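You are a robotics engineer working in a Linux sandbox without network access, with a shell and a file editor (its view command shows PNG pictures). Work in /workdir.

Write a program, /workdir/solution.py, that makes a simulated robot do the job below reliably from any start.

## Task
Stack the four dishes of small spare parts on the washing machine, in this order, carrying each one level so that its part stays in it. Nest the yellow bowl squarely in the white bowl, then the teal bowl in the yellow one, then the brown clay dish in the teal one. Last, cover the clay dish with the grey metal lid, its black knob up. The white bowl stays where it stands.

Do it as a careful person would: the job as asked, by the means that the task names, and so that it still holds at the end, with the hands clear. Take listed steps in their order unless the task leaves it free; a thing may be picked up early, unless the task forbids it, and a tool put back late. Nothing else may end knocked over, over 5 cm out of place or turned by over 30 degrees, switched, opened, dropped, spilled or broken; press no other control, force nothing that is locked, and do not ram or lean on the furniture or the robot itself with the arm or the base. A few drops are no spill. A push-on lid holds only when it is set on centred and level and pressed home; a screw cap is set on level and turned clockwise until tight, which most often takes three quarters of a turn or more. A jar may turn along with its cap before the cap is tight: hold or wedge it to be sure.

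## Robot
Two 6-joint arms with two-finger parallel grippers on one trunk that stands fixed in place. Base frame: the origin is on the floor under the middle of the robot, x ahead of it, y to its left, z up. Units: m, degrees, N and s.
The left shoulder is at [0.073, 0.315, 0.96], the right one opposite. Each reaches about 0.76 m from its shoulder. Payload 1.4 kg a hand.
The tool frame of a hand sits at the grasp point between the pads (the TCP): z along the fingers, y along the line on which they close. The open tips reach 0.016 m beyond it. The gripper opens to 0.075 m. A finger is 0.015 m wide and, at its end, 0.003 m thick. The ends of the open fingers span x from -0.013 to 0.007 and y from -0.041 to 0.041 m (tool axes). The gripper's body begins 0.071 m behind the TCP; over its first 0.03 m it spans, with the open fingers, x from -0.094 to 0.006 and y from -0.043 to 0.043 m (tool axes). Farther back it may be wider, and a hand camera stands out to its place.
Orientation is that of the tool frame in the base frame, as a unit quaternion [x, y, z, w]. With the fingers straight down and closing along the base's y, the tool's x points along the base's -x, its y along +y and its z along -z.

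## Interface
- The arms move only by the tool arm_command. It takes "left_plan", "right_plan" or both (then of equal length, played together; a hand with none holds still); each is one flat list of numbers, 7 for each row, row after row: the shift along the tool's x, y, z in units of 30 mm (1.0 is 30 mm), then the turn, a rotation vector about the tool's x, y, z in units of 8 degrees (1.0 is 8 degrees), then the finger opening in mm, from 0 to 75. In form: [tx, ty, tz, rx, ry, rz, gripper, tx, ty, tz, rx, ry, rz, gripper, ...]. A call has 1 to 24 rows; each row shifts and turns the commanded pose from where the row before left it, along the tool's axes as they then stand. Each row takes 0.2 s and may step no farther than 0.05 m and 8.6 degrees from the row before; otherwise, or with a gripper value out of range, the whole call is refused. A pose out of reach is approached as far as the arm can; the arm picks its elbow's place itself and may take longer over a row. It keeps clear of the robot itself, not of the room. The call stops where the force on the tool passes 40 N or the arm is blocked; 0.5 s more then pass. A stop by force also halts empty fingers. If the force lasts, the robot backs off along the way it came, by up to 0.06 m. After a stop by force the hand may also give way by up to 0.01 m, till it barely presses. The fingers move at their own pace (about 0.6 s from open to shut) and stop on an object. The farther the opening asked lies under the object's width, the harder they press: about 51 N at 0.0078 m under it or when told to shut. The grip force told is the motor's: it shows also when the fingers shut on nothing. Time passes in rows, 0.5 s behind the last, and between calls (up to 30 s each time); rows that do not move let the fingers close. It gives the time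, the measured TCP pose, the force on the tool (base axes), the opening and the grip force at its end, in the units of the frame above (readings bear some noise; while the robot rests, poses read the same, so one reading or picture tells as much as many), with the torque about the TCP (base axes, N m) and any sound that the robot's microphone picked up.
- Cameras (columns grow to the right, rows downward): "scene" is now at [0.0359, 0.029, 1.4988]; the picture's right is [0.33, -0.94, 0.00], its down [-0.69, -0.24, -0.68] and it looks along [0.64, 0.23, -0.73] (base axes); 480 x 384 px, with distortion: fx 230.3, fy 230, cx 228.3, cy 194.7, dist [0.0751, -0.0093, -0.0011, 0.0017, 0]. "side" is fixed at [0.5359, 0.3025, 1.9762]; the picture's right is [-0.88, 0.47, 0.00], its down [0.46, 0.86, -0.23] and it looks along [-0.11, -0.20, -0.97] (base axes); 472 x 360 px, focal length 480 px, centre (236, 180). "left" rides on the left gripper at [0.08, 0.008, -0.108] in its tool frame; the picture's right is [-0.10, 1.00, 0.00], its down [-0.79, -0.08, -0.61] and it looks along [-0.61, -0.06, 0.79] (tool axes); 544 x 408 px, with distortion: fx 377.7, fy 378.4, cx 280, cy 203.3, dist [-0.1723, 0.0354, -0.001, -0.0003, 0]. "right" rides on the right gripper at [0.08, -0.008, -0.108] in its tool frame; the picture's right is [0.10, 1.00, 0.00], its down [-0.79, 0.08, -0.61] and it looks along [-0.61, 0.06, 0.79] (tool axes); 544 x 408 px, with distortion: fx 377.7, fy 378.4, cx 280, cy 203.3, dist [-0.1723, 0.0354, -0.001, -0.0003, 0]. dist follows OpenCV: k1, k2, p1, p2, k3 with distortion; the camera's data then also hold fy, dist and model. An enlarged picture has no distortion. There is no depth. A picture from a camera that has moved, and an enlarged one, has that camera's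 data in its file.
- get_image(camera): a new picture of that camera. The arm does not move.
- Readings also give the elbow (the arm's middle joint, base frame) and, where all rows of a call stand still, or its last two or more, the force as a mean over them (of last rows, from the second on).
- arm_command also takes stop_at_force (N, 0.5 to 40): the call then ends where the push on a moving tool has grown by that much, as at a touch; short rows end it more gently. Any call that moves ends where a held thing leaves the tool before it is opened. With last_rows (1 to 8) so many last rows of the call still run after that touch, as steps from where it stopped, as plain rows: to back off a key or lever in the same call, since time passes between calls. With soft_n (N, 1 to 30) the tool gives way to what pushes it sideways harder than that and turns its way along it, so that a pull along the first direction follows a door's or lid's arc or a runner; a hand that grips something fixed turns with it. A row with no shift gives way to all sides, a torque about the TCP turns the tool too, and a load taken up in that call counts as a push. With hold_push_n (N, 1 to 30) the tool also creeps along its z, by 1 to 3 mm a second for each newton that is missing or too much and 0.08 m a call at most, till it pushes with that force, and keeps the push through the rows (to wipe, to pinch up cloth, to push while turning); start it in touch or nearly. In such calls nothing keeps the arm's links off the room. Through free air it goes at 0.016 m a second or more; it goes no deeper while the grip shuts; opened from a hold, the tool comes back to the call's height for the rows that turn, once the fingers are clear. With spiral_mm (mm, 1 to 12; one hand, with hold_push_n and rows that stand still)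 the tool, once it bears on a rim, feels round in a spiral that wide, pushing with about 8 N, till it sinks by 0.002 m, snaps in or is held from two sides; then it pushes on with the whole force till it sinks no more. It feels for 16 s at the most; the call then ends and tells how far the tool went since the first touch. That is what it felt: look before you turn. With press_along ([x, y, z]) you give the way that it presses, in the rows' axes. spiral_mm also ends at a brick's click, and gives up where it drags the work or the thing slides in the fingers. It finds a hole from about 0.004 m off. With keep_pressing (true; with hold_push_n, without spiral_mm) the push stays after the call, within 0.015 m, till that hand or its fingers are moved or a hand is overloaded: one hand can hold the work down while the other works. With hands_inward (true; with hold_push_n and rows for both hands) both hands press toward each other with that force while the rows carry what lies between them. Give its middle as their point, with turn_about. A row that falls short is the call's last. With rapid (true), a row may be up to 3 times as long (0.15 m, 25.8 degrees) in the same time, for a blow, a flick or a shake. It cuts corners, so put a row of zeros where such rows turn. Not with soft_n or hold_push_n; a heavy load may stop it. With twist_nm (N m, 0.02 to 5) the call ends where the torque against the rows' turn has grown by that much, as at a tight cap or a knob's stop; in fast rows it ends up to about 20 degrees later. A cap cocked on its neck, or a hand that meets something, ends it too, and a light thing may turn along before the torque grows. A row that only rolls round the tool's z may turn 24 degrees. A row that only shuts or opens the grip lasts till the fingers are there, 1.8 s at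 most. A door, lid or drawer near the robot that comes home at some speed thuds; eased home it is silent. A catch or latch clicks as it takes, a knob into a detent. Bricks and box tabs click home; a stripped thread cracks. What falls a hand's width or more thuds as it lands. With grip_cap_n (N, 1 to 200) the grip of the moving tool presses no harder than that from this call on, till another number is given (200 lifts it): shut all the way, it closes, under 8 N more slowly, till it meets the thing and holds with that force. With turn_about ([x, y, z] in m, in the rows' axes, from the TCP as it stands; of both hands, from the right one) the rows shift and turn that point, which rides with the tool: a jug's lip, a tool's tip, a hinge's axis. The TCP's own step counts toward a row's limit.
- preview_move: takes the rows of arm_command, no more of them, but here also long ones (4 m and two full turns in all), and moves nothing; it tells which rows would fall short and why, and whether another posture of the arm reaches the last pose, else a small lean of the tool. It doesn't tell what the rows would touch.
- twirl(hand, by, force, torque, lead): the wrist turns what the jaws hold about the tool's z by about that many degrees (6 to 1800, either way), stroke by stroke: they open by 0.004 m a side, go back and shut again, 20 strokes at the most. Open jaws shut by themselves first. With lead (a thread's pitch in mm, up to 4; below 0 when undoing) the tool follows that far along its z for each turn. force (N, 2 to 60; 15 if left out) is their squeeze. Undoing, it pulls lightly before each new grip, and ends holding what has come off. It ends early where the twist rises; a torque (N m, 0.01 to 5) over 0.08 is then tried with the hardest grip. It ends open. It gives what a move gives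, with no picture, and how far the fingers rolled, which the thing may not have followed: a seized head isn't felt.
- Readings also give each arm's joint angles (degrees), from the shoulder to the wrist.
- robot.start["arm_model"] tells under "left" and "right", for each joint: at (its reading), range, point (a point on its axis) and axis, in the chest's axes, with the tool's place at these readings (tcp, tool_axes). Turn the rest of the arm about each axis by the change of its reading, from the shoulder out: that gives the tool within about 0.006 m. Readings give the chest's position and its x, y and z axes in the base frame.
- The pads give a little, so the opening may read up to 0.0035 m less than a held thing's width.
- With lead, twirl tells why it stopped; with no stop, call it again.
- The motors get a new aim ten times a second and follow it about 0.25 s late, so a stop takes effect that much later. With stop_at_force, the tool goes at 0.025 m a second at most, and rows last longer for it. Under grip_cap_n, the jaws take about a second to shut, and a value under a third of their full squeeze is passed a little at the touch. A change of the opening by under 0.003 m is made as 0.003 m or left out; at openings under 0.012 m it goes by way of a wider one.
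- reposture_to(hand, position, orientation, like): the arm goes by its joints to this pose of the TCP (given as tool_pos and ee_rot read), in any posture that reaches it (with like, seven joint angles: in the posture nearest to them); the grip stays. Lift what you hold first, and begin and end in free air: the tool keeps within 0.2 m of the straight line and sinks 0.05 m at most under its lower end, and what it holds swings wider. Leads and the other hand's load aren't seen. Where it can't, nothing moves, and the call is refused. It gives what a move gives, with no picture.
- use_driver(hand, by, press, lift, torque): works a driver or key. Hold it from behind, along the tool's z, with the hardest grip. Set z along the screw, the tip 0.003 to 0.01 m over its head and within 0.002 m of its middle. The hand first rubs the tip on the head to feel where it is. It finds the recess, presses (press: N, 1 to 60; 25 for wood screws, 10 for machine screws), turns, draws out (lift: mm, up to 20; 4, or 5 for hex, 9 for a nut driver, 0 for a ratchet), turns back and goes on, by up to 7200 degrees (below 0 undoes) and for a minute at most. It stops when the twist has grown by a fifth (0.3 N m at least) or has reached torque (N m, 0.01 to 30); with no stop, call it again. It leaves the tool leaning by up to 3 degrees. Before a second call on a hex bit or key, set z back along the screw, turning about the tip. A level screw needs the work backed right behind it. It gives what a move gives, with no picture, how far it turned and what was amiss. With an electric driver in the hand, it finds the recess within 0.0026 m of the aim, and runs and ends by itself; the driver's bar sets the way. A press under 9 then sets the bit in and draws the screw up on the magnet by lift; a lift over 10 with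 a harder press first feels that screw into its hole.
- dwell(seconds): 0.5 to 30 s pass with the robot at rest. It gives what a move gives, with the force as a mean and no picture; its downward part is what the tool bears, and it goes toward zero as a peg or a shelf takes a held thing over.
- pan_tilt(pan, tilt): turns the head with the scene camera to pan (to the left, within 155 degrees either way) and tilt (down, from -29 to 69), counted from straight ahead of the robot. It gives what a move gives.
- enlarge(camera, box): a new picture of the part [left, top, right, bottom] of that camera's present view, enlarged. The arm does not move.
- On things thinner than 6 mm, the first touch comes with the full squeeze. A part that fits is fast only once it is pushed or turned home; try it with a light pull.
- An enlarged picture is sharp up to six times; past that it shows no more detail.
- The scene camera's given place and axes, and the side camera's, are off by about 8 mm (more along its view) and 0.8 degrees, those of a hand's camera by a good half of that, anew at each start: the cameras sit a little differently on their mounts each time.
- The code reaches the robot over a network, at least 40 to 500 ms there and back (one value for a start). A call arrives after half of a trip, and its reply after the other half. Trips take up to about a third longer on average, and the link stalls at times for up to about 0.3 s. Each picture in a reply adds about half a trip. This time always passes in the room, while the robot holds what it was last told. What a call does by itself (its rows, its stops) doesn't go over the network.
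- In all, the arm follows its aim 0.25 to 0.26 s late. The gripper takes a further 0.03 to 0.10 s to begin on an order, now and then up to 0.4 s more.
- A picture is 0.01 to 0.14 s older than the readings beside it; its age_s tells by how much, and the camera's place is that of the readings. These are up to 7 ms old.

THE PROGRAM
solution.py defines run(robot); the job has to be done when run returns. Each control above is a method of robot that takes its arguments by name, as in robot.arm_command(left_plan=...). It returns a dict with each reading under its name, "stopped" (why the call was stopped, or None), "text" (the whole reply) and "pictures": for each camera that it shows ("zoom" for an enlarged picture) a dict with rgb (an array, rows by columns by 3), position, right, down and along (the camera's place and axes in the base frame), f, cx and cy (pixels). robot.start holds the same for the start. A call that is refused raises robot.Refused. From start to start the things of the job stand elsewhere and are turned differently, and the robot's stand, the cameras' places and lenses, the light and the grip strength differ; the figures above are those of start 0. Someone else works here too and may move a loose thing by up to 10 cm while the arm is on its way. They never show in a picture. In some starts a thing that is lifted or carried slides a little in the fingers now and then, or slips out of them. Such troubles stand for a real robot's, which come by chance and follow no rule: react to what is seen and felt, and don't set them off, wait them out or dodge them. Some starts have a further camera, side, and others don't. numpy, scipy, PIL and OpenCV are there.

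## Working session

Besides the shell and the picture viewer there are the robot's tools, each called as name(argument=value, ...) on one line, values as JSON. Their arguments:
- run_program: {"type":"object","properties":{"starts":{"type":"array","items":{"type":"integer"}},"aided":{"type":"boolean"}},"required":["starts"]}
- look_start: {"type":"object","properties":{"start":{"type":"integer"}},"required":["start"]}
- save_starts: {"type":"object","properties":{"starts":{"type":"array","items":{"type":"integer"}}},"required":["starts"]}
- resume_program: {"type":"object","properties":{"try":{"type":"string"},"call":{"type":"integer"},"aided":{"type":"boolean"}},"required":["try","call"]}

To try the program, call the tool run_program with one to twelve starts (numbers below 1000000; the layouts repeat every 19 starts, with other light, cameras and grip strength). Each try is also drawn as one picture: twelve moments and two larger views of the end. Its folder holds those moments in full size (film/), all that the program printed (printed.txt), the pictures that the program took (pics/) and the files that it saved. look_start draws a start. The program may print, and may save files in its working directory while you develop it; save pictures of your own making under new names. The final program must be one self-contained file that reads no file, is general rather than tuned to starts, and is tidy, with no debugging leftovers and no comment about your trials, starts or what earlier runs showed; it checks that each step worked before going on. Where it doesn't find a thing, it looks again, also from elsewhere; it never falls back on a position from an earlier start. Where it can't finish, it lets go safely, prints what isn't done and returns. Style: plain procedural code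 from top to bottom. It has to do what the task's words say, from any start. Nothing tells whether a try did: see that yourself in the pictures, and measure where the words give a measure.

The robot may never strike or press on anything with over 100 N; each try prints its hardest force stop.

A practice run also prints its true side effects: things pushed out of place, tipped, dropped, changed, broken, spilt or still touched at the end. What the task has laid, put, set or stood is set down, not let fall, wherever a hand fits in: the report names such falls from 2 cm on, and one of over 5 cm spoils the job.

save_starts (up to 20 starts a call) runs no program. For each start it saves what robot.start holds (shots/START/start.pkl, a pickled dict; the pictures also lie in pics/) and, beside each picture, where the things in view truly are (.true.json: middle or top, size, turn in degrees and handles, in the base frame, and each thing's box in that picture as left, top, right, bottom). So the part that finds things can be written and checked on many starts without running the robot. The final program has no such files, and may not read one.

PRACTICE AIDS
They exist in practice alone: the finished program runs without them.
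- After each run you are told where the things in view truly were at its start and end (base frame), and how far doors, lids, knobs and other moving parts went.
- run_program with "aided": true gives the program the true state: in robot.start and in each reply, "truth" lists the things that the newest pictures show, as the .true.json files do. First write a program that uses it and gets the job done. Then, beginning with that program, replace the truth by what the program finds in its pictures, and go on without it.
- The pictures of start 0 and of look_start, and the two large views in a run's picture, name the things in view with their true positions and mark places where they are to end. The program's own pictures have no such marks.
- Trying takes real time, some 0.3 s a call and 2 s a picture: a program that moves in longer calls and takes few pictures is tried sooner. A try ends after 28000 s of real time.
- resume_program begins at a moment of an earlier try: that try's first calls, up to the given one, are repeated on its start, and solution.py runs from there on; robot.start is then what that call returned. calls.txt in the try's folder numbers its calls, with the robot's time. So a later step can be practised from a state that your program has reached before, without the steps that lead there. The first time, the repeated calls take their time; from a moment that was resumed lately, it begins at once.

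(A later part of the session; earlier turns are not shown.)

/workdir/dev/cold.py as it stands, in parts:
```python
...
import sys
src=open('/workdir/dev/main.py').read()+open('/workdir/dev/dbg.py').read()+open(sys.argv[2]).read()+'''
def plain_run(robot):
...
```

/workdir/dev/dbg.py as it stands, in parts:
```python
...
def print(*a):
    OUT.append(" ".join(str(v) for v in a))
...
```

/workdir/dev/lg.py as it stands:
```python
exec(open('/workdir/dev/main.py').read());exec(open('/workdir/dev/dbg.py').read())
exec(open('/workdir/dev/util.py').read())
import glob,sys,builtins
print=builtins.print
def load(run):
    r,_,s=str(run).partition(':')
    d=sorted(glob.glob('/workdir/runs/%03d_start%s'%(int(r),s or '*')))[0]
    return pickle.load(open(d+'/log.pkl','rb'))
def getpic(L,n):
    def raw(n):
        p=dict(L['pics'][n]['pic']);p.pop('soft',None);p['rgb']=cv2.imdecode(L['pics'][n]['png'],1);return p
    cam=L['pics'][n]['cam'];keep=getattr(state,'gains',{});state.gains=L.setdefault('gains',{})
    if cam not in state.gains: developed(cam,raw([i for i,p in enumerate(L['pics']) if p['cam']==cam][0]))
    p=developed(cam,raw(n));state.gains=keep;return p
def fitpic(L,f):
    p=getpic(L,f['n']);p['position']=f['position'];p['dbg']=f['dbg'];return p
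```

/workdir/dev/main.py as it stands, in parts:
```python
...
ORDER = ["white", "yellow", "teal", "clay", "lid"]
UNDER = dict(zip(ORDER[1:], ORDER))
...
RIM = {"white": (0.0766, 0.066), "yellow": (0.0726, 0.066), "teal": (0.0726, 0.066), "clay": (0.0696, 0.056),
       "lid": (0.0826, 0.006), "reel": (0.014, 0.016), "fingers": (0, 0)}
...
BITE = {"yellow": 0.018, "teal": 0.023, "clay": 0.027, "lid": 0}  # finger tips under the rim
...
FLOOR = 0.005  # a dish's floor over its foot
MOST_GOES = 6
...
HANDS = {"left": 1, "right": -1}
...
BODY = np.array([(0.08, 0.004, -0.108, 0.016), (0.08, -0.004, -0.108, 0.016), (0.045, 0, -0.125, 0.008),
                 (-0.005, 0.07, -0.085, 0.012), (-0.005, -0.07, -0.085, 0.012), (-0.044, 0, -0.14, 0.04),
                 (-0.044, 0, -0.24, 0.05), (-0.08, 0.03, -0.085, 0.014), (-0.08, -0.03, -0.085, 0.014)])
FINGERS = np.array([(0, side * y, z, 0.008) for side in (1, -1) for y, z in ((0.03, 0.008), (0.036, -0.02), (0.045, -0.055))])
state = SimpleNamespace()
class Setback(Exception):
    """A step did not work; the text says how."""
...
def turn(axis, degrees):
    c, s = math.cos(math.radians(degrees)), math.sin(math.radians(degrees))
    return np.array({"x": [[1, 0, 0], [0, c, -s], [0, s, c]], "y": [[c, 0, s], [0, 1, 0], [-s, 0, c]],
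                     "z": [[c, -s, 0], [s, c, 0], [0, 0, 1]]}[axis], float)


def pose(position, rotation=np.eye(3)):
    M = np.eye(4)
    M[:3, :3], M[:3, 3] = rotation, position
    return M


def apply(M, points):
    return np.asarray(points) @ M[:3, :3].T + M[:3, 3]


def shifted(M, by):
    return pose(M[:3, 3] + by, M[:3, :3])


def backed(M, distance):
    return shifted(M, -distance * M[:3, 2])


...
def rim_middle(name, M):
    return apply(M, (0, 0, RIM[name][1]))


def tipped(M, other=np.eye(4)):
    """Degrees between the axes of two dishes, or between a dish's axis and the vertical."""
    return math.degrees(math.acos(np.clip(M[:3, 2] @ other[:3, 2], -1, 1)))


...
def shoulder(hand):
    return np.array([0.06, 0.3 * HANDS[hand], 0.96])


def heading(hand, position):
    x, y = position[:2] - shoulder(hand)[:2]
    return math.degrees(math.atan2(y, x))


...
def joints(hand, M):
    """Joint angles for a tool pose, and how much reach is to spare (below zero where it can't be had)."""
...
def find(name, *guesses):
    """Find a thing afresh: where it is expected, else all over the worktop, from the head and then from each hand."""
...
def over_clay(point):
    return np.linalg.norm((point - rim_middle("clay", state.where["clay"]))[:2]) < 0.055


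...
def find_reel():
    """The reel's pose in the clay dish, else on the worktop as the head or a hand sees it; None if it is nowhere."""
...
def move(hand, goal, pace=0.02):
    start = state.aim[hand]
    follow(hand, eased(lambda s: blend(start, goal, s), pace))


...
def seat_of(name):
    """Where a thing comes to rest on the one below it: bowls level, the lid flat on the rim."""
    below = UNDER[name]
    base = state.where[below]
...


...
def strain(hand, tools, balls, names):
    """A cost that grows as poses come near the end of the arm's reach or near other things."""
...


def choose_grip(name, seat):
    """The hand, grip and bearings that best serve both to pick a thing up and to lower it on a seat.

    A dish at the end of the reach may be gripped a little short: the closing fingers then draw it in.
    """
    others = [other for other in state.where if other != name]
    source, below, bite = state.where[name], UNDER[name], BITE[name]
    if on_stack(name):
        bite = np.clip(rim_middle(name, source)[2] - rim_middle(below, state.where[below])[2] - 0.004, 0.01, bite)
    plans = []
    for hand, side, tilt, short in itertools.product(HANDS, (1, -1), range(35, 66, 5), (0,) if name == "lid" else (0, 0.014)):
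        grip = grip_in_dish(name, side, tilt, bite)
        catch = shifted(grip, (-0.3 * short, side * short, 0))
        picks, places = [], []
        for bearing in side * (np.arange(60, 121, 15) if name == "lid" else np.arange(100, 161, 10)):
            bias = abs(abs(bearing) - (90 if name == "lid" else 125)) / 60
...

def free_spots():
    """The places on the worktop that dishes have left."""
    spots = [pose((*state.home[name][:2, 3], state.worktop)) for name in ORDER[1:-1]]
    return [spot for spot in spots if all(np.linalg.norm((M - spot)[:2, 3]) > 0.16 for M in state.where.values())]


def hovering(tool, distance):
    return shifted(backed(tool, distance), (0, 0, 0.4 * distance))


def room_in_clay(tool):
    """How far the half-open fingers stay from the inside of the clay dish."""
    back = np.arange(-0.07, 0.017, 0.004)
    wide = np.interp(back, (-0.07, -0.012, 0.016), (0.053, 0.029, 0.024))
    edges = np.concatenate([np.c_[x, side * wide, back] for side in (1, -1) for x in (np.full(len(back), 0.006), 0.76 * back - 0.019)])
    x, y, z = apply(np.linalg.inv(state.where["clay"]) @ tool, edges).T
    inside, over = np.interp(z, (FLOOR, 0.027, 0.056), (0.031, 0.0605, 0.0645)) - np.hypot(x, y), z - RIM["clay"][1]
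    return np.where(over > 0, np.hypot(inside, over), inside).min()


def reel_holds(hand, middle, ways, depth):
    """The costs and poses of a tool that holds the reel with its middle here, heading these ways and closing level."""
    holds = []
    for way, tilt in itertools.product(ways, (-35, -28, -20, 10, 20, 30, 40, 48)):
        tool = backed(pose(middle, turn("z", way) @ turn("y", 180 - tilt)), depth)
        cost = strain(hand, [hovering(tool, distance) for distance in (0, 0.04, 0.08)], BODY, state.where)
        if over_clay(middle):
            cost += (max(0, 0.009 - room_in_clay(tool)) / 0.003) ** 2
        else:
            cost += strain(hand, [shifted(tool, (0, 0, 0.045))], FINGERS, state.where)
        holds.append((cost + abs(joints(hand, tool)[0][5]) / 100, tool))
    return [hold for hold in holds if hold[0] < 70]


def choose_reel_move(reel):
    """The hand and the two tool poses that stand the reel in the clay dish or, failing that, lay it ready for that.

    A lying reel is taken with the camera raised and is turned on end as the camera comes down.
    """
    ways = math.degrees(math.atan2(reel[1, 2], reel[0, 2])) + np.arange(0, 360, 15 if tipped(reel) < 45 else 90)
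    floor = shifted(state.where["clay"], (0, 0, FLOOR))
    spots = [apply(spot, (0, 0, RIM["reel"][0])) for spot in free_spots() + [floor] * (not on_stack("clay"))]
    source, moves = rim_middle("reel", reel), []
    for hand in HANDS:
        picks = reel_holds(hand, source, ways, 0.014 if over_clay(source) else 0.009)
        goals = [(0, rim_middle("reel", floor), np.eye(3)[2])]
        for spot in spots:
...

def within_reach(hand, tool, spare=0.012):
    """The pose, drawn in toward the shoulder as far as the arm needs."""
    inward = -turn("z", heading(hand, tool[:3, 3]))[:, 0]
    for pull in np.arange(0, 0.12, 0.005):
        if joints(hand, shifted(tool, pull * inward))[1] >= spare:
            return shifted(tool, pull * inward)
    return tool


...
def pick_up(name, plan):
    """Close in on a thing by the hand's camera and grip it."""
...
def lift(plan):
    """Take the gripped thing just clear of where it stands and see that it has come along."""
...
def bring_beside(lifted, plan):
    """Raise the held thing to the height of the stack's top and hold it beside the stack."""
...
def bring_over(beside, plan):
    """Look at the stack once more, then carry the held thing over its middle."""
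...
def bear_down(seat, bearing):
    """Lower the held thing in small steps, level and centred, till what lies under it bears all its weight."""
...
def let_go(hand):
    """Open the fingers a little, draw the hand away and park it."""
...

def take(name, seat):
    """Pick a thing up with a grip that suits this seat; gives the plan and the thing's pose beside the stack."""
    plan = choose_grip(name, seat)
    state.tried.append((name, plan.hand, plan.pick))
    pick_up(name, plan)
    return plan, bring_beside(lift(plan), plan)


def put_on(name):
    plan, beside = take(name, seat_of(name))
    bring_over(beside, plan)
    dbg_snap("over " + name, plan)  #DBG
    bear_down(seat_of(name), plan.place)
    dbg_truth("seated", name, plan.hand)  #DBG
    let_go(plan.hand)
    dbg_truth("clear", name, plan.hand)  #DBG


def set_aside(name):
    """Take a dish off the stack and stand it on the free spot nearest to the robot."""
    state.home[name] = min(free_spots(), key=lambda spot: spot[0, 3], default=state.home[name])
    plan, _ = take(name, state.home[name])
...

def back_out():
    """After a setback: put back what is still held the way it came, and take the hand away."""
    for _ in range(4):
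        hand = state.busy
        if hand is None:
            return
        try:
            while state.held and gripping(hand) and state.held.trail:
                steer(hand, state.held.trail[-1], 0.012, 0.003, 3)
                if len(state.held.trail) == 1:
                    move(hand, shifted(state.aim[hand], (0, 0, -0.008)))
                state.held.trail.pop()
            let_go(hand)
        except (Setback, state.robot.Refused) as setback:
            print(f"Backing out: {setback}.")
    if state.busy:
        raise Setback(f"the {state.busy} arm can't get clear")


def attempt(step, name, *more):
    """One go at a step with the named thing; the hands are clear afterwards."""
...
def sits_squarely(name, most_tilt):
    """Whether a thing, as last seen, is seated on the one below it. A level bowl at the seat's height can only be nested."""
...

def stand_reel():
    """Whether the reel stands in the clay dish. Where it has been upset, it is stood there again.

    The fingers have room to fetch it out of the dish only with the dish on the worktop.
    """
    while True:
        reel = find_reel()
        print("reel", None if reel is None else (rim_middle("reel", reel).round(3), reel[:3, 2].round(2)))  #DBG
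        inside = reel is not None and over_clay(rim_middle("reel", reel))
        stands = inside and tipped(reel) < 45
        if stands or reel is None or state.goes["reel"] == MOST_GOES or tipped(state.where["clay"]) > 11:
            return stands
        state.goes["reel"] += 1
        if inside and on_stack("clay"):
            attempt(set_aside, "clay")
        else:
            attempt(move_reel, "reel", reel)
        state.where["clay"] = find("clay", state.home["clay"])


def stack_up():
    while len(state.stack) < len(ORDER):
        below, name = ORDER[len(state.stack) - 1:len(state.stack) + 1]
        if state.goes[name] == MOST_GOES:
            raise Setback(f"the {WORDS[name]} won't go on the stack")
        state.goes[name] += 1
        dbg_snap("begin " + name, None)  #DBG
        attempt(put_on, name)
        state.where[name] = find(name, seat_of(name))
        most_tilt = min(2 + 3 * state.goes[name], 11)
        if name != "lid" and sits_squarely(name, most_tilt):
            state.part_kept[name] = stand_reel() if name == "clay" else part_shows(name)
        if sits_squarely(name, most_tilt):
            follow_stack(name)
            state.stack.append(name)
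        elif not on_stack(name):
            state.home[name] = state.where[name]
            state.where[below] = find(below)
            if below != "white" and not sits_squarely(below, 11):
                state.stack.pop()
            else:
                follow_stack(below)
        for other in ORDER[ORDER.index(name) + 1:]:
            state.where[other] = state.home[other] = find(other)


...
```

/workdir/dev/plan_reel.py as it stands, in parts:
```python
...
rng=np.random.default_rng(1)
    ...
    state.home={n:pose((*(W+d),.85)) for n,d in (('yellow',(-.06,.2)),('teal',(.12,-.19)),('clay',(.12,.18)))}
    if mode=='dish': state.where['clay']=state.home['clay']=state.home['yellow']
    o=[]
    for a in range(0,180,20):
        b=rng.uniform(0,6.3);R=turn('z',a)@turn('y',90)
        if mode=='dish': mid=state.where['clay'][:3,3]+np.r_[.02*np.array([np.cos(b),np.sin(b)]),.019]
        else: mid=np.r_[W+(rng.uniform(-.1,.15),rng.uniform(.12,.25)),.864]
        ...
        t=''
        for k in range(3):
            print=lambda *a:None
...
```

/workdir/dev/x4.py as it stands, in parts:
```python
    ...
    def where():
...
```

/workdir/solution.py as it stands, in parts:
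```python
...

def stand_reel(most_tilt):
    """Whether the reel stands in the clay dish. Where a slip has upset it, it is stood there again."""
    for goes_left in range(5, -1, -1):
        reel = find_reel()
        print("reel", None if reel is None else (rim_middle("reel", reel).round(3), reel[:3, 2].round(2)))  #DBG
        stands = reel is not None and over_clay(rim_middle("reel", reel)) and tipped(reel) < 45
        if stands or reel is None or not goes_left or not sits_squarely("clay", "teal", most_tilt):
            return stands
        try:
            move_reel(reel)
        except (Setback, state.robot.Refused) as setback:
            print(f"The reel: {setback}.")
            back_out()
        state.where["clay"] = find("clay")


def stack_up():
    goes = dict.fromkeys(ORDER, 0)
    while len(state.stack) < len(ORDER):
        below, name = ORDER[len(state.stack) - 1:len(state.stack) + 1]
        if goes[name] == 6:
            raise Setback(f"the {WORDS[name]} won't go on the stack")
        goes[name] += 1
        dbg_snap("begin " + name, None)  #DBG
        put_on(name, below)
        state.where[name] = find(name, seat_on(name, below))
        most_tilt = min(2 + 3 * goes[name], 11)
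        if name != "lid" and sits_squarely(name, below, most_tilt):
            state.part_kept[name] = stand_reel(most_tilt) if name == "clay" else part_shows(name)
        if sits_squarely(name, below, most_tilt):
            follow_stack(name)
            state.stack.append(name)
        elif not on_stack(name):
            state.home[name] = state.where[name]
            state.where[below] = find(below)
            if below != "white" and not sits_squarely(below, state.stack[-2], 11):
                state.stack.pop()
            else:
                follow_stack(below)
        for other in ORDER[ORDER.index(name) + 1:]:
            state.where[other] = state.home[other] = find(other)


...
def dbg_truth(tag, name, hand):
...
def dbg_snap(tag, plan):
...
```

View /workdir/pics/m.png

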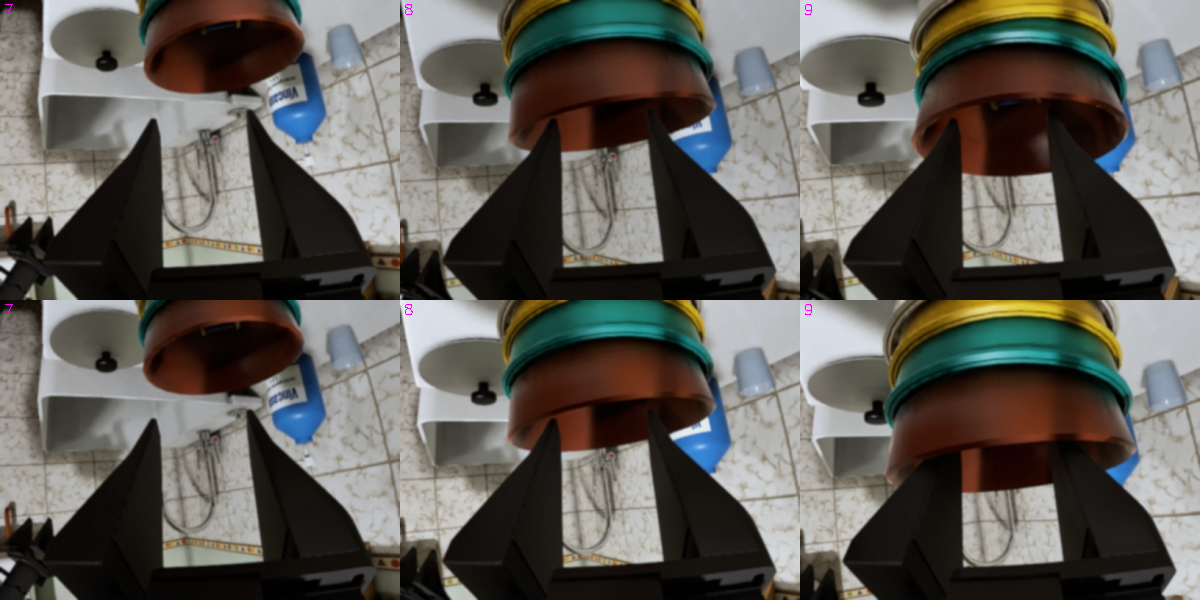

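```bash
cd /workdir && python3 - <<'E'
p='dev/main.py'; s=open(p).read()
def rep(a,b,n=1):
    global s
    assert s.count(a)==n,(a,s.count(a))
    s=s.replace(a,b)
a=s.index('def free_spots('); b=s.index('def within_reach(')
s=s[:a]+'''def hovering(tool, distance):
    rise = min(distance, 0.03)
    return shifted(backed(tool, distance - rise / 2), (0, 0, rise))


def room_in_clay(tool):
    """How far the half-open fingers stay from the wall and the rim of the clay dish."""
    back = np.arange(-0.07, 0.017, 0.004)
    wide = np.interp(back, (-0.07, -0.012, 0.016), (0.053, 0.029, 0.024))
    edges = np.concatenate([np.c_[np.full(len(back), 0.006), side * wide, back] for side in (1, -1)])
    x, y, z = apply(np.linalg.inv(state.where["clay"]) @ tool, edges).T
    inside, over = np.interp(z, (FLOOR, 0.027, 0.056), (0.031, 0.0605, 0.0645)) - np.hypot(x, y), z - RIM["clay"][1]
    return np.where(over > 0, np.hypot(inside, over), inside).min()


def reel_holds(hand, middle, ways, depth):
    """The costs and poses of a tool that holds the reel with its middle here, heading these ways and closing level."""
    holds = []
    for way, tilt in itertools.product(ways, (10, 20, 30, 40, 48) + (() if over_clay(middle) else (-35,))):
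        tool = backed(pose(middle, turn("z", way) @ turn("y", 180 - tilt)), depth)
        cost = strain(hand, [hovering(tool, distance) for distance in (0, 0.04, 0.08)], BODY, state.where)
        if over_clay(middle):
            room = min(room_in_clay(hovering(tool, distance)) for distance in (0, 0.02, 0.04))
            cost += (max(0, 0.009 - room) / 0.003) ** 2 + 100 * (room < -0.003)
        else:
            cost += strain(hand, [shifted(tool, (0, 0, 0.045))], FINGERS, state.where)
        holds.append((cost + abs(joints(hand, tool)[0][5]) / 100, tool))
    return [hold for hold in holds if hold[0] < 70]


def choose_reel_move(reel):
    """The hand and the two tool poses that stand the reel in the clay dish or, failing that, lay it ready for that.

    Lying on the worktop across the arm's heading, it can be taken with the camera raised and turned on end.
    """
    ways = math.degrees(math.atan2(reel[1, 2], reel[0, 2])) + np.arange(0, 360, 15 if tipped(reel) < 45 else 90)
    spots = [np.r_[state.home[name][:2, 3], state.worktop + RIM["reel"][0]] for name in ORDER[1:-1]]
    source, moves = rim_middle("reel", reel), []
    for hand in HANDS:
        picks = reel_holds(hand, source, ways, 0.016 if over_clay(source) else 0.009)
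        goals = [(0, apply(state.where["clay"], (0, 0, FLOOR + RIM["reel"][1])), np.eye(3)[2])]
        for spot in spots:
            across = turn("z", heading(hand, spot) - 72 * HANDS[hand])[:, 0]
            goals.append((60 * np.linalg.norm(spot - shoulder(hand)), spot, across))
        for detour, middle, axis in goals:
            for (a, pick), (b, place) in itertools.product(picks, reel_holds(hand, middle, range(0, 360, 10), 0.009)):
                askew = math.degrees(math.acos(min(1, abs(axis @ place[:3, :3] @ pick[:3, :3].T @ reel[:3, 2]))))
                moves.append((detour + a + b + (askew / 4) ** 2, hand, pick, place))
    if not moves or min(move[0] for move in moves) > 100:
        raise Setback("no hand can reach it there")
    b = min(moves, key=lambda move: move[0]); print("reel plan", round(b[0], 1), b[1], [(T[:3, 3].round(3), joints(b[1], T)[0].round(), round(tipped(T)), round(room_in_clay(T) * 1000)) for T in b[2:]])  #DBG
    return min(moves, key=lambda move: move[0])[1:]


'''+s[b:]
open(p,'w').write(s)
t=open('dev/plan_reel.py').read().replace("    if mode=='dish': state.where['clay']=state.home['clay']=state.home['yellow']\n","").replace("np.r_[.02*np.array([np.cos(b),np.sin(b)]),.019]","np.r_[.02*np.array([np.cos(b),np.sin(b)]),.019]").replace("b=rng.uniform(0,6.3);","b=np.radians(a+90+180*rng.integers(2)+rng.uniform(-40,40));").replace("range(0,180,20)","range(0,180,15)").replace("for k in range(3)","for k in range(1)")
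open('dev/plan_reel2.py','w').write(t)
E
time python3 dev/plan_reel2.py dish
```

```text
[0.481 0.05 ] l+30 r-2 l+30 #1 | l+40 r9 l+10 #1 | l+40 r12 l+10 #1 | l+40 r14 l+10 #1 | l+30 r3 l+10 #1 | l+40 r15 l+10 #1 | l+30 r1 l+10 #1 | l+30 r2 l+30 #1 | l+48 r3 l+10 #1 | l+30 r-1 l+30 #1 | l+30 r-1 l+30 #1 | l+30 r0 l+30 #1
[0.51  0.114] l+30 r-1 l+30 #1 | l+30 r-1 l+30 #1 | l+30 r4 l+10 #1 | l+30 r-1 l+10 #1 | l+40 r11 l+10 #1 | l+40 r15 l+10 #1 | l+40 r9 l+10 #1 | l+40 r3 l+40 #1 | l+30 r-2 l+30 #1 | l+30 r0 l+30 #1 | l+30 r3 l+30 #1 | l+30 r-2 l+30 #1
[ 0.56  -0.032] X#1 | X#1 | X#1 | X#1 | X#1 | l+48 r3 l+40 #1 | r+48 r8 r+48 #1 | r+48 r4 r+48 #1 | X#1 | l+40 r-1 l+40 #1 | r+48 r3 r+48 #1 | r+48 r3 r+48 #1
[0.56  0.052] l+40 r1 l+40 #1 | X#1 | l+48 r2 l+40 #1 | l+48 r7 l+40 #1 | l+40 r6 l+40 #1 | X#1 | X#1 | l+48 r4 l+40 #1 | l+40 r-2 l+40 #1 | l+40 r1 l+40 #1 | l+40 r1 l+40 #1 | X#1
[0.616 0.1  ] X#1 | X#1 | X#1 | X#1 | l+48 r2 l+40 #1 | l+48 r6 l+40 #1 | X#1 | X#1 | X#1 | X#1 | X#1 | X#1
[0.604 0.05 ] X#1 | X#1 | l+48 r4 l+40 #1 | X#1 | l+48 r6 l+40 #1 | X#1 | X#1 | X#1 | X#1 | X#1 | X#1 | X#1
real	1m3.740s
user	1m3.496s
sys	0m0.087s
```

```bash
cd /workdir && python3 - <<'E'
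p='dev/main.py'; s=open(p).read()
def rep(a,b,n=1):
    global s
    assert s.count(a)==n,(a,s.count(a))
    s=s.replace(a,b)
a=s.index('def take('); b=s.index('def back_out(')
s=s[:a]+'''def put_on(name):
    plan = choose_grip(name)
    state.tried.append((name, plan.hand, plan.pick))
    pick_up(name, plan)
    bring_over(bring_beside(lift(plan), plan), plan)
    dbg_snap("over " + name, plan)  #DBG
    bear_down(seat_of(name), plan.place)
    dbg_truth("seated", name, plan.hand)  #DBG
    let_go(plan.hand)
    dbg_truth("clear", name, plan.hand)  #DBG


'''+s[b:]
rep('''def choose_grip(name, seat):
    """The hand, grip and bearings that best serve both to pick a thing up and to lower it on a seat.
''','''def choose_grip(name):
    """The hand, grip and bearings that best serve both to pick a thing up and to lower it on the stack.
''')
rep('''    source, below, bite = state.where[name], UNDER[name], BITE[name]
''','''    source, seat, below, bite = state.where[name], seat_of(name), UNDER[name], BITE[name]
''')
a=s.index('def stand_reel('); b=s.index('def stack_up(')
s=s[:a]+'''def stand_reel(most_tilt):
    """Whether the reel stands in the clay dish. Where it has been upset, it is stood there again."""
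    while True:
        reel = find_reel()
        print("reel", None if reel is None else (rim_middle("reel", reel).round(3), reel[:3, 2].round(2)))  #DBG
        stands = reel is not None and over_clay(rim_middle("reel", reel)) and tipped(reel) < 45
        if stands or reel is None or state.goes["reel"] == MOST_GOES or not sits_squarely("clay", most_tilt):
            return stands
        state.goes["reel"] += 1
        attempt(move_reel, "reel", reel)
        state.where["clay"] = find("clay")


'''+s[b:]
rep('stand_reel() if','stand_reel(most_tilt) if')
open(p,'w').write(s)
E
cat > dev/y3.py <<'E'

def exp():
    state.part_kept["clay"] = stand_reel(8)
    state.stack = ORDER[:4 if sits_squarely("clay", 8) else 3]
    stack_up()
    print(state.stack, state.part_kept)
E
python3 dev/cold.py 3 dev/y3.py; python3 -m py_compile solution.py
```

```text
(no output)
```

resume_program(try="034_start88", call=216, aided=true)

```text
start 88: the program ran to its end; ended at 505 s after 109 calls; force stops 0; side effects: reel tipped; picture: runs/047_start88/film.png
truly, at the start (base frame, m): plastic bowl middle [0.5, 0.252, 0.883], turned 90.0 degrees; breakfast bowl top [0.56, 0.052, 0.855], turned 90.0 degrees; plastic bowl middle [0.68, -0.138, 0.883], turned 90.0 degrees; mill bowl top [0.5, 0.252, 0.855], turned 90.0 degrees; clay bowl middle [0.68, 0.232, 0.878], turned 90.0 degrees; fruit bowl top [0.68, -0.138, 0.855], turned 90.0 degrees; pot lid middle [0.5, -0.158, 0.873], turned 90.0 degrees; washing machine start button middle [0.404, -0.175, 0.76], slid to -0.0 (shut 0.0, open 0.002); coat button middle [0.5, 0.252, 0.857], turned 90.0 degrees; washing machine soap drawer middle [0.487, 0.266, 0.77], slid to 0.0 (shut 0.0, open 0.2);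 tumble dryer start button middle [0.384, 0.465, 0.76], slid to -0.0 (shut 0.0, open 0.002); clothes peg middle [0.483, 0.47, 0.855], turned 121.0 degrees; arm of a red peg middle [0.491, 0.477, 0.855], turned to -0.0 degrees (shut 0.0, open 22.0); washing machine program dial middle [0.396, 0.085, 0.776], turned to -0.0 degrees (shut 0.0, open 315.0); washing machine power button middle [0.404, -0.07, 0.76], slid to -0.0 (shut 0.0, open 0.002); clothes peg middle [0.506, 0.53, 0.855], turned 113.0 degrees
truly, at the end (base frame, m): plastic bowl middle [0.562, 0.054, 0.896], turned 93.0 degrees; breakfast bowl top [0.561, 0.053, 0.855], turned 90.0 degrees; plastic bowl middle [0.562, 0.055, 0.93], turned 117.0 degrees; mill bowl top [0.562, 0.054, 0.868], turned 93.0 degrees; clay bowl middle [0.562, 0.05, 0.963], turned 51.0 degrees; fruit bowl top [0.562, 0.055, 0.901], turned 117.0 degrees; pot lid middle [0.559, 0.059, 1.013], turned 111.0 degrees; clothes peg middle [0.466, 0.574, 0.855], turned 53.0 degrees; arm of a yellow peg middle [0.476, 0.569, 0.855], turned to -0.0 degrees (shut 0.0, open 22.0); clothes peg middle [0.483, 0.47, 0.855], turned 121.0 degrees; arm of a red peg middle [0.491, 0.477, 0.855], turned to -0.0 degrees (shut 0.0, open 22.0); clothes peg middle [0.506, 0.53, 0.855], turned 113.0 degrees; arm of a blue peg middle [0.515, 0.536, 0.855], turned to -0.0 degrees (shut 0.0, open 22.0); clothes peg middle [0.481, 0.635, 0.855], turned -164.0 degrees; arm of a pink peg middle [0.476, 0.645, 0.855], turned to -0.0 degrees (shut 0.0, open 22.0); arm of a pink peg middle [0.465, 0.682, 0.855], turned to -0.0 degrees (shut 0.0, open 22.0)
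truly, parts that move: washing machine start button slides from 0 (shut) to 2 (open) mm: -0 at the start, -0 to -0 on the way, -0 at the end; washing machine soap drawer slides from 0 (shut) to 200 (open) mm: 0 at the start, 0 to 0 on the way, 0 at the end; tumble dryer start button slides from 0 (shut) to 2 (open) mm: -0 at the start, -0 to -0 on the way, -0 at the end; arm of a red peg turns from 0 (shut) to 22 (open) degrees: -0 at the start, -0 to -0 on the way, -0 at the end; washing machine program dial turns from 0 (shut) to 315 (open) degrees: -0 at the start, -0 to -0 on the way, -0 at the end; washing machine power button slides from 0 (shut) to 2 (open) mm: -0 at the start, -0 to -0 on the way, -0 at the end; arm of a yellow peg turns from 0 (shut) to 22 (open) degrees: -0 at the start, -0 to -0 on the way, -0 at the end; arm of a blue peg turns from 0 (shut) to 22 (open) degrees: -0 at the start, -0 to -0 on the way, -0 at the end
```

```bash
cd /workdir && grep -v "bear \|down t\|fit .* lid" runs/047_start88/dbg.txt | cut -c1-250 | head -70
```

```text
  fit 1 left fingers d [-1.6  2.5  4.7] tilt  m 0.95 c 0 dbt 0.5
  fit 2 right fingers d [ 6.9  1.4 -1.2] tilt  m 0.93 c 0 dbt 0.5
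  fit 3 scene clay d [-0.6  2.   9.5] tilt [-0.3  0.9] m 0.72 c 1 dbt 1.2 err [-0.  2. 12.]
worktop 0.8626735786110912 clay [0.5617 0.0531 0.9495] [0.562, 0.052, 0.966] lid [ 0.4996 -0.1561  0.8627] 0.5064282790482153
  fit 8 scene reel d [14.1  1.4 -3.6] tilt [-0.6 -0.1] m 0.69 c 1 dbt 2.3
reel (array([0.677, 0.159, 0.875]), array([-0.01, -0.  ,  1.  ]))
   stands? clay [-0.3  0.9 -0. ] [-0.3  0.9]
reel plan 21.2 left [(array([0.672, 0.164, 0.881]), array([ -7.,  62.,  41.,  37., -30.,  31.]), 132, -189), (array([0.557, 0.056, 0.977]), array([-26.,  38.,  61.,  41.,  -3.,   3.]), 140, 7)]
  fit 9 left reel d [ 15.9 -19.   -4.5] tilt [-3.  -0.5] m 0.82 c 1 dbt 1.0 err [ 8. -1. 22.]
  fit 10 left reel d [-2.4  0.2  1.8] tilt [-2.9 -0.3] m 0.79 c 1 dbt 0.6 err [ 6. -1. 23.]
  fit 11 left reel d [ 2.2  6.5 -0.5] tilt [-2.8 -0.3] m 0.83 c 1 dbt 0.5 err [ 4. -3. 23.]
  at t 364.9 w 0.0441 F [-12.3, 0.9, -0.1] tcp [0.673 0.158 0.885] lag [-1.  1. -1.] | reel [0.672, 0.157, 0.866] 180 | clay [0.562, 0.052, 0.966] 1
  shut t 367.5 w 0.0261 F [-7.3, 1.0, 0.2] tcp [0.673 0.158 0.878] lag [-2.  1. -8.] | reel [0.674, 0.158, 0.866] 180 | clay [0.562, 0.052, 0.966] 1
  fit 12 left clay d [ 5.7 -3.6 -4.8] tilt [-1.8  0.9] m 0.73 c 1 dbt 0.4 err [ 6. -2.  7.]
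  fit 13 left clay d [-2.  -0.7 -0. ] tilt [-1.9  0.8] m 0.73 c 1 dbt 0.2 err [ 4. -3.  7.]
  fit 14 left clay d [-1.2 -0.5 -0.6] tilt [-1.8  0.9] m 0.64 c 1 dbt 0.2 err [ 3. -3.  6.]
  over t 388.4 w 0.0261 F [3.0, -0.6, 1.9] tcp [0.558 0.05  0.978] lag [-1.  1. -2.] | reel [0.56, 0.054, 0.967] 172 | clay [0.562, 0.052, 0.966] 1
  touch t 389.6 w 0.0261 F [-2.0, 1.7, 0.9] tcp [0.559 0.051 0.978] lag [-1.  1.  1.] | reel [0.56, 0.054, 0.966] 172 | clay [0.562, 0.052, 0.966] 1
  touch t 390.8 w 0.0261 F [2.5, -0.9, 2.2] tcp [0.559 0.051 0.972] lag [-1.  1. -2.] | reel [0.56, 0.054, 0.961] 172 | clay [0.562, 0.052, 0.966] 1
  touch t 392.0 w 0.0261 F [2.7, -0.8, 2.3] tcp [0.56  0.05  0.972] lag [0. 0. 1.] | reel [0.561, 0.053, 0.96] 172 | clay [0.562, 0.052, 0.966] 1
  touch t 393.3 w 0.0261 F [2.1, -0.9, 1.6] tcp [0.561 0.05  0.97 ] lag [ 1. -0.  2.] | reel [0.562, 0.053, 0.959] 172 | clay [0.562, 0.051, 0.964] 5
  touch t 394.5 w 0.0261 F [4.7, -2.7, 4.0] tcp [0.562 0.049 0.97 ] lag [ 2. -1.  5.] | reel [0.563, 0.052, 0.958] 173 | clay [0.563, 0.05, 0.963] 4
  fit 15 scene clay d [-0.5  0.5 -2.3] tilt [-1.6  5. ] m 0.85 c 1 dbt 1.3 err [-0.  1. 12.]
  fit 16 scene reel d [12.7  1.8  0.5] tilt [0.3 5.4] m 0.60 c 1 dbt 2.3
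reel (array([0.555, 0.059, 0.969]), array([0.  , 0.09, 1.  ]))
   stands? clay [-0.9  1.4 -2.3] [-1.6  5. ]
snap begin lid call 53
plan lid left 90 90 50 0.7
  before close t 436.6 w 0.0749 0.0 F [-6.7, 7.0, -0.6] lag [1. 1. 3.] | clay [0.562, 0.051, 0.963] 5 51.0 | lid [0.5, -0.158, 0.873] 0 90.0
  touch t 441.7 w 0.0331 6.4 F [-4.7, 4.7, 0.6] lag [1. 1. 3.] | clay [0.562, 0.051, 0.963] 5 51.0 | lid [0.5, -0.158, 0.873] 0 90.0
  closed t 442.9 w 0.0328 26.5 F [-3.8, 4.2, -0.3] lag [1. 1. 3.] | clay [0.562, 0.051, 0.963] 5 51.0 | lid [0.5, -0.158, 0.873] 0 90.0
  lifted t 445.7 w 0.0328 27.5 F [0.7, 0.6, -2.9] lag [-1.  3. -9.] | clay [0.562, 0.051, 0.963] 5 51.0 | lid [0.5, -0.158, 0.885] 0 90.0
  beside t 453.0 w 0.0328 27.0 F [5.4, -5.9, 3.4] lag [ 0.  3. -7.] | clay [0.562, 0.051, 0.963] 5 51.0 | lid [0.451, -0.1, 1.042] 1 91.0
  fit 22 scene clay d [ 0.4 -0.1 -0.6] tilt [-1.4  5.2] m 0.31 c 1 dbt 3.4 err [-0.  1. 12.]
  way t 456.6 w 0.0328 27.1 F [5.0, -3.9, 1.8] lag [-1.  2. -8.] | clay [0.562, 0.051, 0.963] 5 51.0 | lid [0.482, -0.056, 1.04] 1 96.0
  way t 461.0 w 0.0328 26.8 F [-1.6, 0.0, -1.7] lag [-1.  2. -6.] | clay [0.562, 0.051, 0.963] 5 51.0 | lid [0.564, 0.048, 1.044] 2 110.0
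   over [ 0.4 -5.9  4.9] 1.7
   over [0.4 2.  1.7] 0.2
  fit 24 scene clay d [-1.   0.1  1.2] tilt [-1.5  5. ] m 0.40 c 0 dbt 2.1 err [-1.  1. 14.]
snap over lid call 78
  seated t 485.8 w 0.0328 26.9 F [-4.5, 1.6, -3.0] lag [-0.  1. -1.] | clay [0.563, 0.05, 0.963] 5 51.0 | lid [0.56, 0.058, 1.014] 5 111.0
  clear t 504.2 w 0.0745 0.1 F [0.4, -1.5, -0.1] lag [-1.  0. -4.] | clay [0.562, 0.05, 0.963] 6 51.0 | lid [0.559, 0.059, 1.013] 6 111.0
   stands? lid [-3.1  3.3 -0.2] [-1.5  5.6]
['white', 'yellow', 'teal', 'clay', 'lid'] {'clay': True}
```

```bash
cd /workdir && grep -h "^plan lid" runs/0[23]*/dbg.txt | awk '{print $3}' | sort | uniq -c; cat > /tmp/plans.py <<'E'
import sys, importlib.util, numpy as np, glob, json, re
def load(p):
    src=''.join(l for l in open(p) if not l.rstrip().endswith('#DBG'))
    ns={}; exec(src,ns); return ns
A=load('dev/main_v29.py'); B=load('dev/main.py')
Ws=set()
for f in glob.glob('shots/*/pics/*scene*.true.json')+glob.glob('shots/*/*.true.json'):
    T=json.load(open(f)); T=T if isinstance(T,list) else T.get('things',T)
    for t in T:
        if t['name']=='breakfast bowl': Ws.add(tuple(t['top'][:2]))
print(len(Ws))
for W in sorted(Ws):
    W=np.array(W); o=[]
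    for k,name in enumerate(('yellow','teal','clay','lid')):
        r=[]
        for ns in (A,B):
            st=ns['state']; pose=ns['pose']; st.worktop=.85; st.tried=[]; st.stack=ns['ORDER'][:k+1]
            st.where={n:pose((*(W+d),.85)) for n,d in (('white',(0,0)),('yellow',(-.06,.2)),('teal',(.12,-.19)),('clay',(.12,.18)),('lid',(-.06,-.21)))}
            for n,z in list(zip(('yellow','teal','clay'),(.87,.9,.94)))[:k]: st.where[n]=pose((*W,z))
            p=ns['choose_grip'](name,ns['UNDER'][name]) if ns is A else ns['choose_grip'](name)
            r.append('%s%d/%d %.1f'%(p.hand[0],p.pick,p.place,p.cost))
        o.append(r[0] if r[0]==r[1] else r[0]+' => '+r[1])
    print(W,' | '.join(o))
E
python3 /tmp/plans.py
```

```text
     70 left
      5 right
19
[0.481 0.05 ] l120/120 0.3 | r-130/-130 0.3 | l120/120 0.5 | l90/90 0.3
[0.51  0.054] l120/120 0.3 | r-130/-130 0.3 | l120/120 0.5 | l90/90 0.3
[0.51  0.065] l120/120 0.3 | r-130/-130 0.3 | l120/120 0.5 | l90/90 0.3
[0.51  0.081] l120/120 0.3 | r-120/-130 0.4 | l120/120 0.5 | l90/90 0.3
[0.51  0.114] l120/120 0.3 | r-110/-130 1.0 | l120/120 0.5 | l90/90 0.3
[0.531 0.05 ] l120/120 0.3 | r-130/-130 0.6 | l120/120 0.5 | l90/90 0.3
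[0.559 0.05 ] l120/120 0.3 | r-140/-120 0.9 | l120/120 0.5 | l90/90 0.7
[ 0.56  -0.032] l120/120 0.4 | r-130/-130 0.3 | l120/120 1.0 | r-90/-90 0.7
[0.56  0.013] l120/120 0.3 | r-130/-130 0.5 | l120/120 0.6 | r-90/-90 2.7
[0.56  0.052] l120/120 0.3 | r-140/-130 1.0 | l120/120 0.5 | l90/90 0.7
[0.56  0.057] l120/120 0.3 | r-140/-130 1.0 | l120/120 0.5 | l90/90 0.7
[0.56  0.058] l120/120 0.3 | r-110/-130 1.0 | l120/120 0.5 | l90/90 0.7
[0.566 0.1  ] l120/120 0.3 | r-100/-120 1.6 | l120/120 0.5 | l90/90 0.5
[0.587 0.1  ] l120/120 0.3 | r140/120 4.0 | l120/120 0.6 | l90/90 0.7
[0.604 0.05 ] l120/120 0.4 | r130/120 3.2 | l120/120 1.0 | l90/90 3.4
[0.61 0.06] l120/120 0.4 | r130/120 5.3 | l120/120 1.2 | l90/90 3.4
[0.61  0.116] l120/120 0.3 | r140/120 11.3 | l120/120 1.0 | l90/90 2.1
[0.61  0.129] l120/120 0.3 | r-100/-120 13.1 | l120/120 1.0 | l90/90 1.5
[0.616 0.1  ] l120/120 0.3 | r130/120 10.6 | l120/120 1.6 | l90/90 2.7
```

resume_program(try="024_start39", call=228, aided=true)

```text
start 39: the program ran to its end; ended at 560 s after 170 calls; force stops 0; side effects: none; picture: runs/048_start39/film.png
truly, at the start (base frame, m): plastic bowl middle [0.471, 0.25, 0.883], turned 90.0 degrees; breakfast bowl top [0.531, 0.05, 0.855], turned 90.0 degrees; plastic bowl middle [0.651, -0.14, 0.883], turned 90.0 degrees; mill bowl top [0.471, 0.25, 0.855], turned 90.0 degrees; clay bowl middle [0.651, 0.23, 0.878], turned 90.0 degrees; fruit bowl top [0.651, -0.14, 0.855], turned 90.0 degrees; pot lid middle [0.471, -0.16, 0.873], turned 90.0 degrees; washing machine start button middle [0.404, -0.225, 0.76], slid to -0.0 (shut 0.0, open 0.002); coat button middle [0.471, 0.25, 0.857], turned 90.0 degrees; tumble dryer start button middle [0.384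, 0.415, 0.76], slid to -0.0 (shut 0.0, open 0.002); clothes peg middle [0.483, 0.42, 0.855], turned 121.0 degrees; washing machine power button middle [0.404, -0.12, 0.76], slid to -0.0 (shut 0.0, open 0.002); arm of a red peg middle [0.491, 0.427, 0.855], turned to -0.0 degrees (shut 0.0, open 22.0); washing machine soap drawer middle [0.487, 0.216, 0.77], slid to 0.0 (shut 0.0, open 0.2); clothes peg middle [0.506, 0.48, 0.855], turned 113.0 degrees; arm of a yellow peg middle [0.476, 0.519, 0.855], turned to -0.0 degrees (shut 0.0, open 22.0)
truly, at the end (base frame, m): plastic bowl middle [0.532, 0.049, 0.906], turned 73.0 degrees; breakfast bowl top [0.532, 0.05, 0.855], turned 89.0 degrees; plastic bowl middle [0.531, 0.052, 0.939], turned 100.0 degrees; mill bowl top [0.533, 0.047, 0.878], turned 73.0 degrees; clay bowl middle [0.534, 0.05, 0.973], turned 68.0 degrees; fruit bowl top [0.53, 0.052, 0.911], turned 100.0 degrees; pot lid middle [0.533, 0.055, 1.024], turned 98.0 degrees; clothes peg middle [0.466, 0.524, 0.855], turned 53.0 degrees; arm of a yellow peg middle [0.476, 0.519, 0.855], turned to -0.0 degrees (shut 0.0, open 22.0); clothes peg middle [0.481, 0.585, 0.855], turned -164.0 degrees; arm of a pink peg middle [0.476, 0.595, 0.855], turned to -0.0 degrees (shut 0.0, open 22.0); clothes peg middle [0.506, 0.48, 0.855], turned 113.0 degrees; arm of a pink peg middle [0.465, 0.632, 0.855], turned to -0.0 degrees (shut 0.0, open 22.0); arm of a blue peg middle [0.515, 0.486, 0.855], turned to -0.0 degrees (shut 0.0, open 22.0); clothes peg middle [0.483, 0.42, 0.855], turned 121.0 degrees; clothes peg middle [0.465, 0.643, 0.855], turned -10.0 degrees
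truly, parts that move: washing machine start button slides from 0 (shut) to 2 (open) mm: -0 at the start, -0 to -0 on the way, -0 at the end; tumble dryer start button slides from 0 (shut) to 2 (open) mm: -0 at the start, -0 to -0 on the way, -0 at the end; washing machine power button slides from 0 (shut) to 2 (open) mm: -0 at the start, -0 to -0 on the way, -0 at the end; arm of a red peg turns from 0 (shut) to 22 (open) degrees: -0 at the start, -0 to -0 on the way, -0 at the end; washing machine soap drawer slides from 0 (shut) to 200 (open) mm: 0 at the start, 0 to 0 on the way, 0 at the end; arm of a yellow peg turns from 0 (shut) to 22 (open) degrees: -0 at the start, -0 to -0 on the way, -0 at the end; arm of a pink peg turns from 0 (shut) to 22 (open) degrees: -0 at the start, -0 to -0 on the way, -0 at the end; arm of a pink peg turns from 0 (shut) to 22 (open) degrees: -0 at the start, -0 to -0 on the way, -0 at the end
  !! t 463.8 stopped stopped in row 10 (left hand): the held thing left the tool; the commanded pose is now the measured
The lid: it slipped out of the fingers.
```

resume_program(try="038_start95", call=212, aided=true)

```text
start 95: the program ran to its end; ended at 493 s after 139 calls; force stops 0; side effects: none; picture: runs/049_start95/film.png
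truly, at the start (base frame, m): plastic bowl middle [0.45, 0.314, 0.883], turned 90.0 degrees; breakfast bowl top [0.51, 0.114, 0.855], turned 90.0 degrees; plastic bowl middle [0.63, -0.076, 0.883], turned 90.0 degrees; mill bowl top [0.45, 0.314, 0.855], turned 90.0 degrees; clay bowl middle [0.63, 0.294, 0.878], turned 90.0 degrees; fruit bowl top [0.63, -0.076, 0.855], turned 90.0 degrees; pot lid middle [0.45, -0.096, 0.873], turned 90.0 degrees; tumble dryer power button middle [0.334, 0.62, 0.76], slid to -0.0 (shut 0.0, open 0.002); tumble dryer start button middle [0.334, 0.515, 0.76], slid to -0.0 (shut 0.0, open 0.002); clothes peg middle [0.416, 0.624, 0.855], turned 53.0 degrees; arm of a yellow peg middle [0.426, 0.619, 0.855], turned to -0.0 degrees (shut 0.0, open 22.0); clothes peg middle [0.433, 0.52, 0.855], turned 121.0 degrees; arm of a red peg middle [0.441, 0.527, 0.855], turned to -0.0 degrees (shut 0.0, open 22.0); clothes peg middle [0.456, 0.58, 0.855], turned 113.0 degrees; clothes peg middle [0.431, 0.685, 0.855], turned -164.0 degrees; arm of a blue peg middle [0.465, 0.586, 0.855], turned to -0.0 degrees (shut 0.0, open 22.0)
truly, at the end (base frame, m): plastic bowl middle [0.511, 0.114, 0.905], turned 67.0 degrees; breakfast bowl top [0.51, 0.114, 0.855], turned 89.0 degrees; plastic bowl middle [0.508, 0.115, 0.937], turned 97.0 degrees; mill bowl top [0.512, 0.114, 0.877], turned 67.0 degrees; clay bowl middle [0.511, 0.114, 0.971], turned 106.0 degrees; fruit bowl top [0.508, 0.116, 0.908], turned 97.0 degrees; pot lid middle [0.511, 0.118, 1.022], turned 115.0 degrees; clothes peg middle [0.433, 0.52, 0.855], turned 121.0 degrees; arm of a red peg middle [0.441, 0.527, 0.855], turned to -0.0 degrees (shut 0.0, open 22.0); clothes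 peg middle [0.456, 0.58, 0.855], turned 113.0 degrees; arm of a blue peg middle [0.465, 0.586, 0.855], turned to -0.0 degrees (shut 0.0, open 22.0); arm of a yellow peg middle [0.426, 0.619, 0.855], turned to -0.0 degrees (shut 0.0, open 22.0); clothes peg middle [0.416, 0.624, 0.855], turned 53.0 degrees; arm of a green peg middle [0.521, 0.571, 0.855], turned to -0.0 degrees (shut 0.0, open 22.0); clothes peg middle [0.529, 0.532, 0.855], turned 4.0 degrees; arm of a yellow peg middle [0.532, 0.521, 0.855], turned to -0.0 degrees (shut 0.0, open 22.0)
truly, parts that move: tumble dryer power button slides from 0 (shut) to 2 (open) mm: -0 at the start, -0 to -0 on the way, -0 at the end; tumble dryer start button slides from 0 (shut) to 2 (open) mm: -0 at the start, -0 to -0 on the way, -0 at the end; arm of a yellow peg turns from 0 (shut) to 22 (open) degrees: -0 at the start, -0 to -0 on the way, -0 at the end; arm of a red peg turns from 0 (shut) to 22 (open) degrees: -0 at the start, -0 to -0 on the way, -0 at the end; arm of a blue peg turns from 0 (shut) to 22 (open) degrees: -0 at the start, -0 to -0 on the way, -0 at the end; washing machine start button slides from 0 (shut) to 2 (open) mm: -0 at the start, -0 to -0 on the way, -0 at the end; arm of a green peg turns from 0 (shut) to 22 (open) degrees: -0 at the start, -0 to -0 on the way, -0 at the end; arm of a yellow peg turns from 0 (shut) to 22 (open) degrees: -0 at the start, -0 to -0 on the way, -0 at the end
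```

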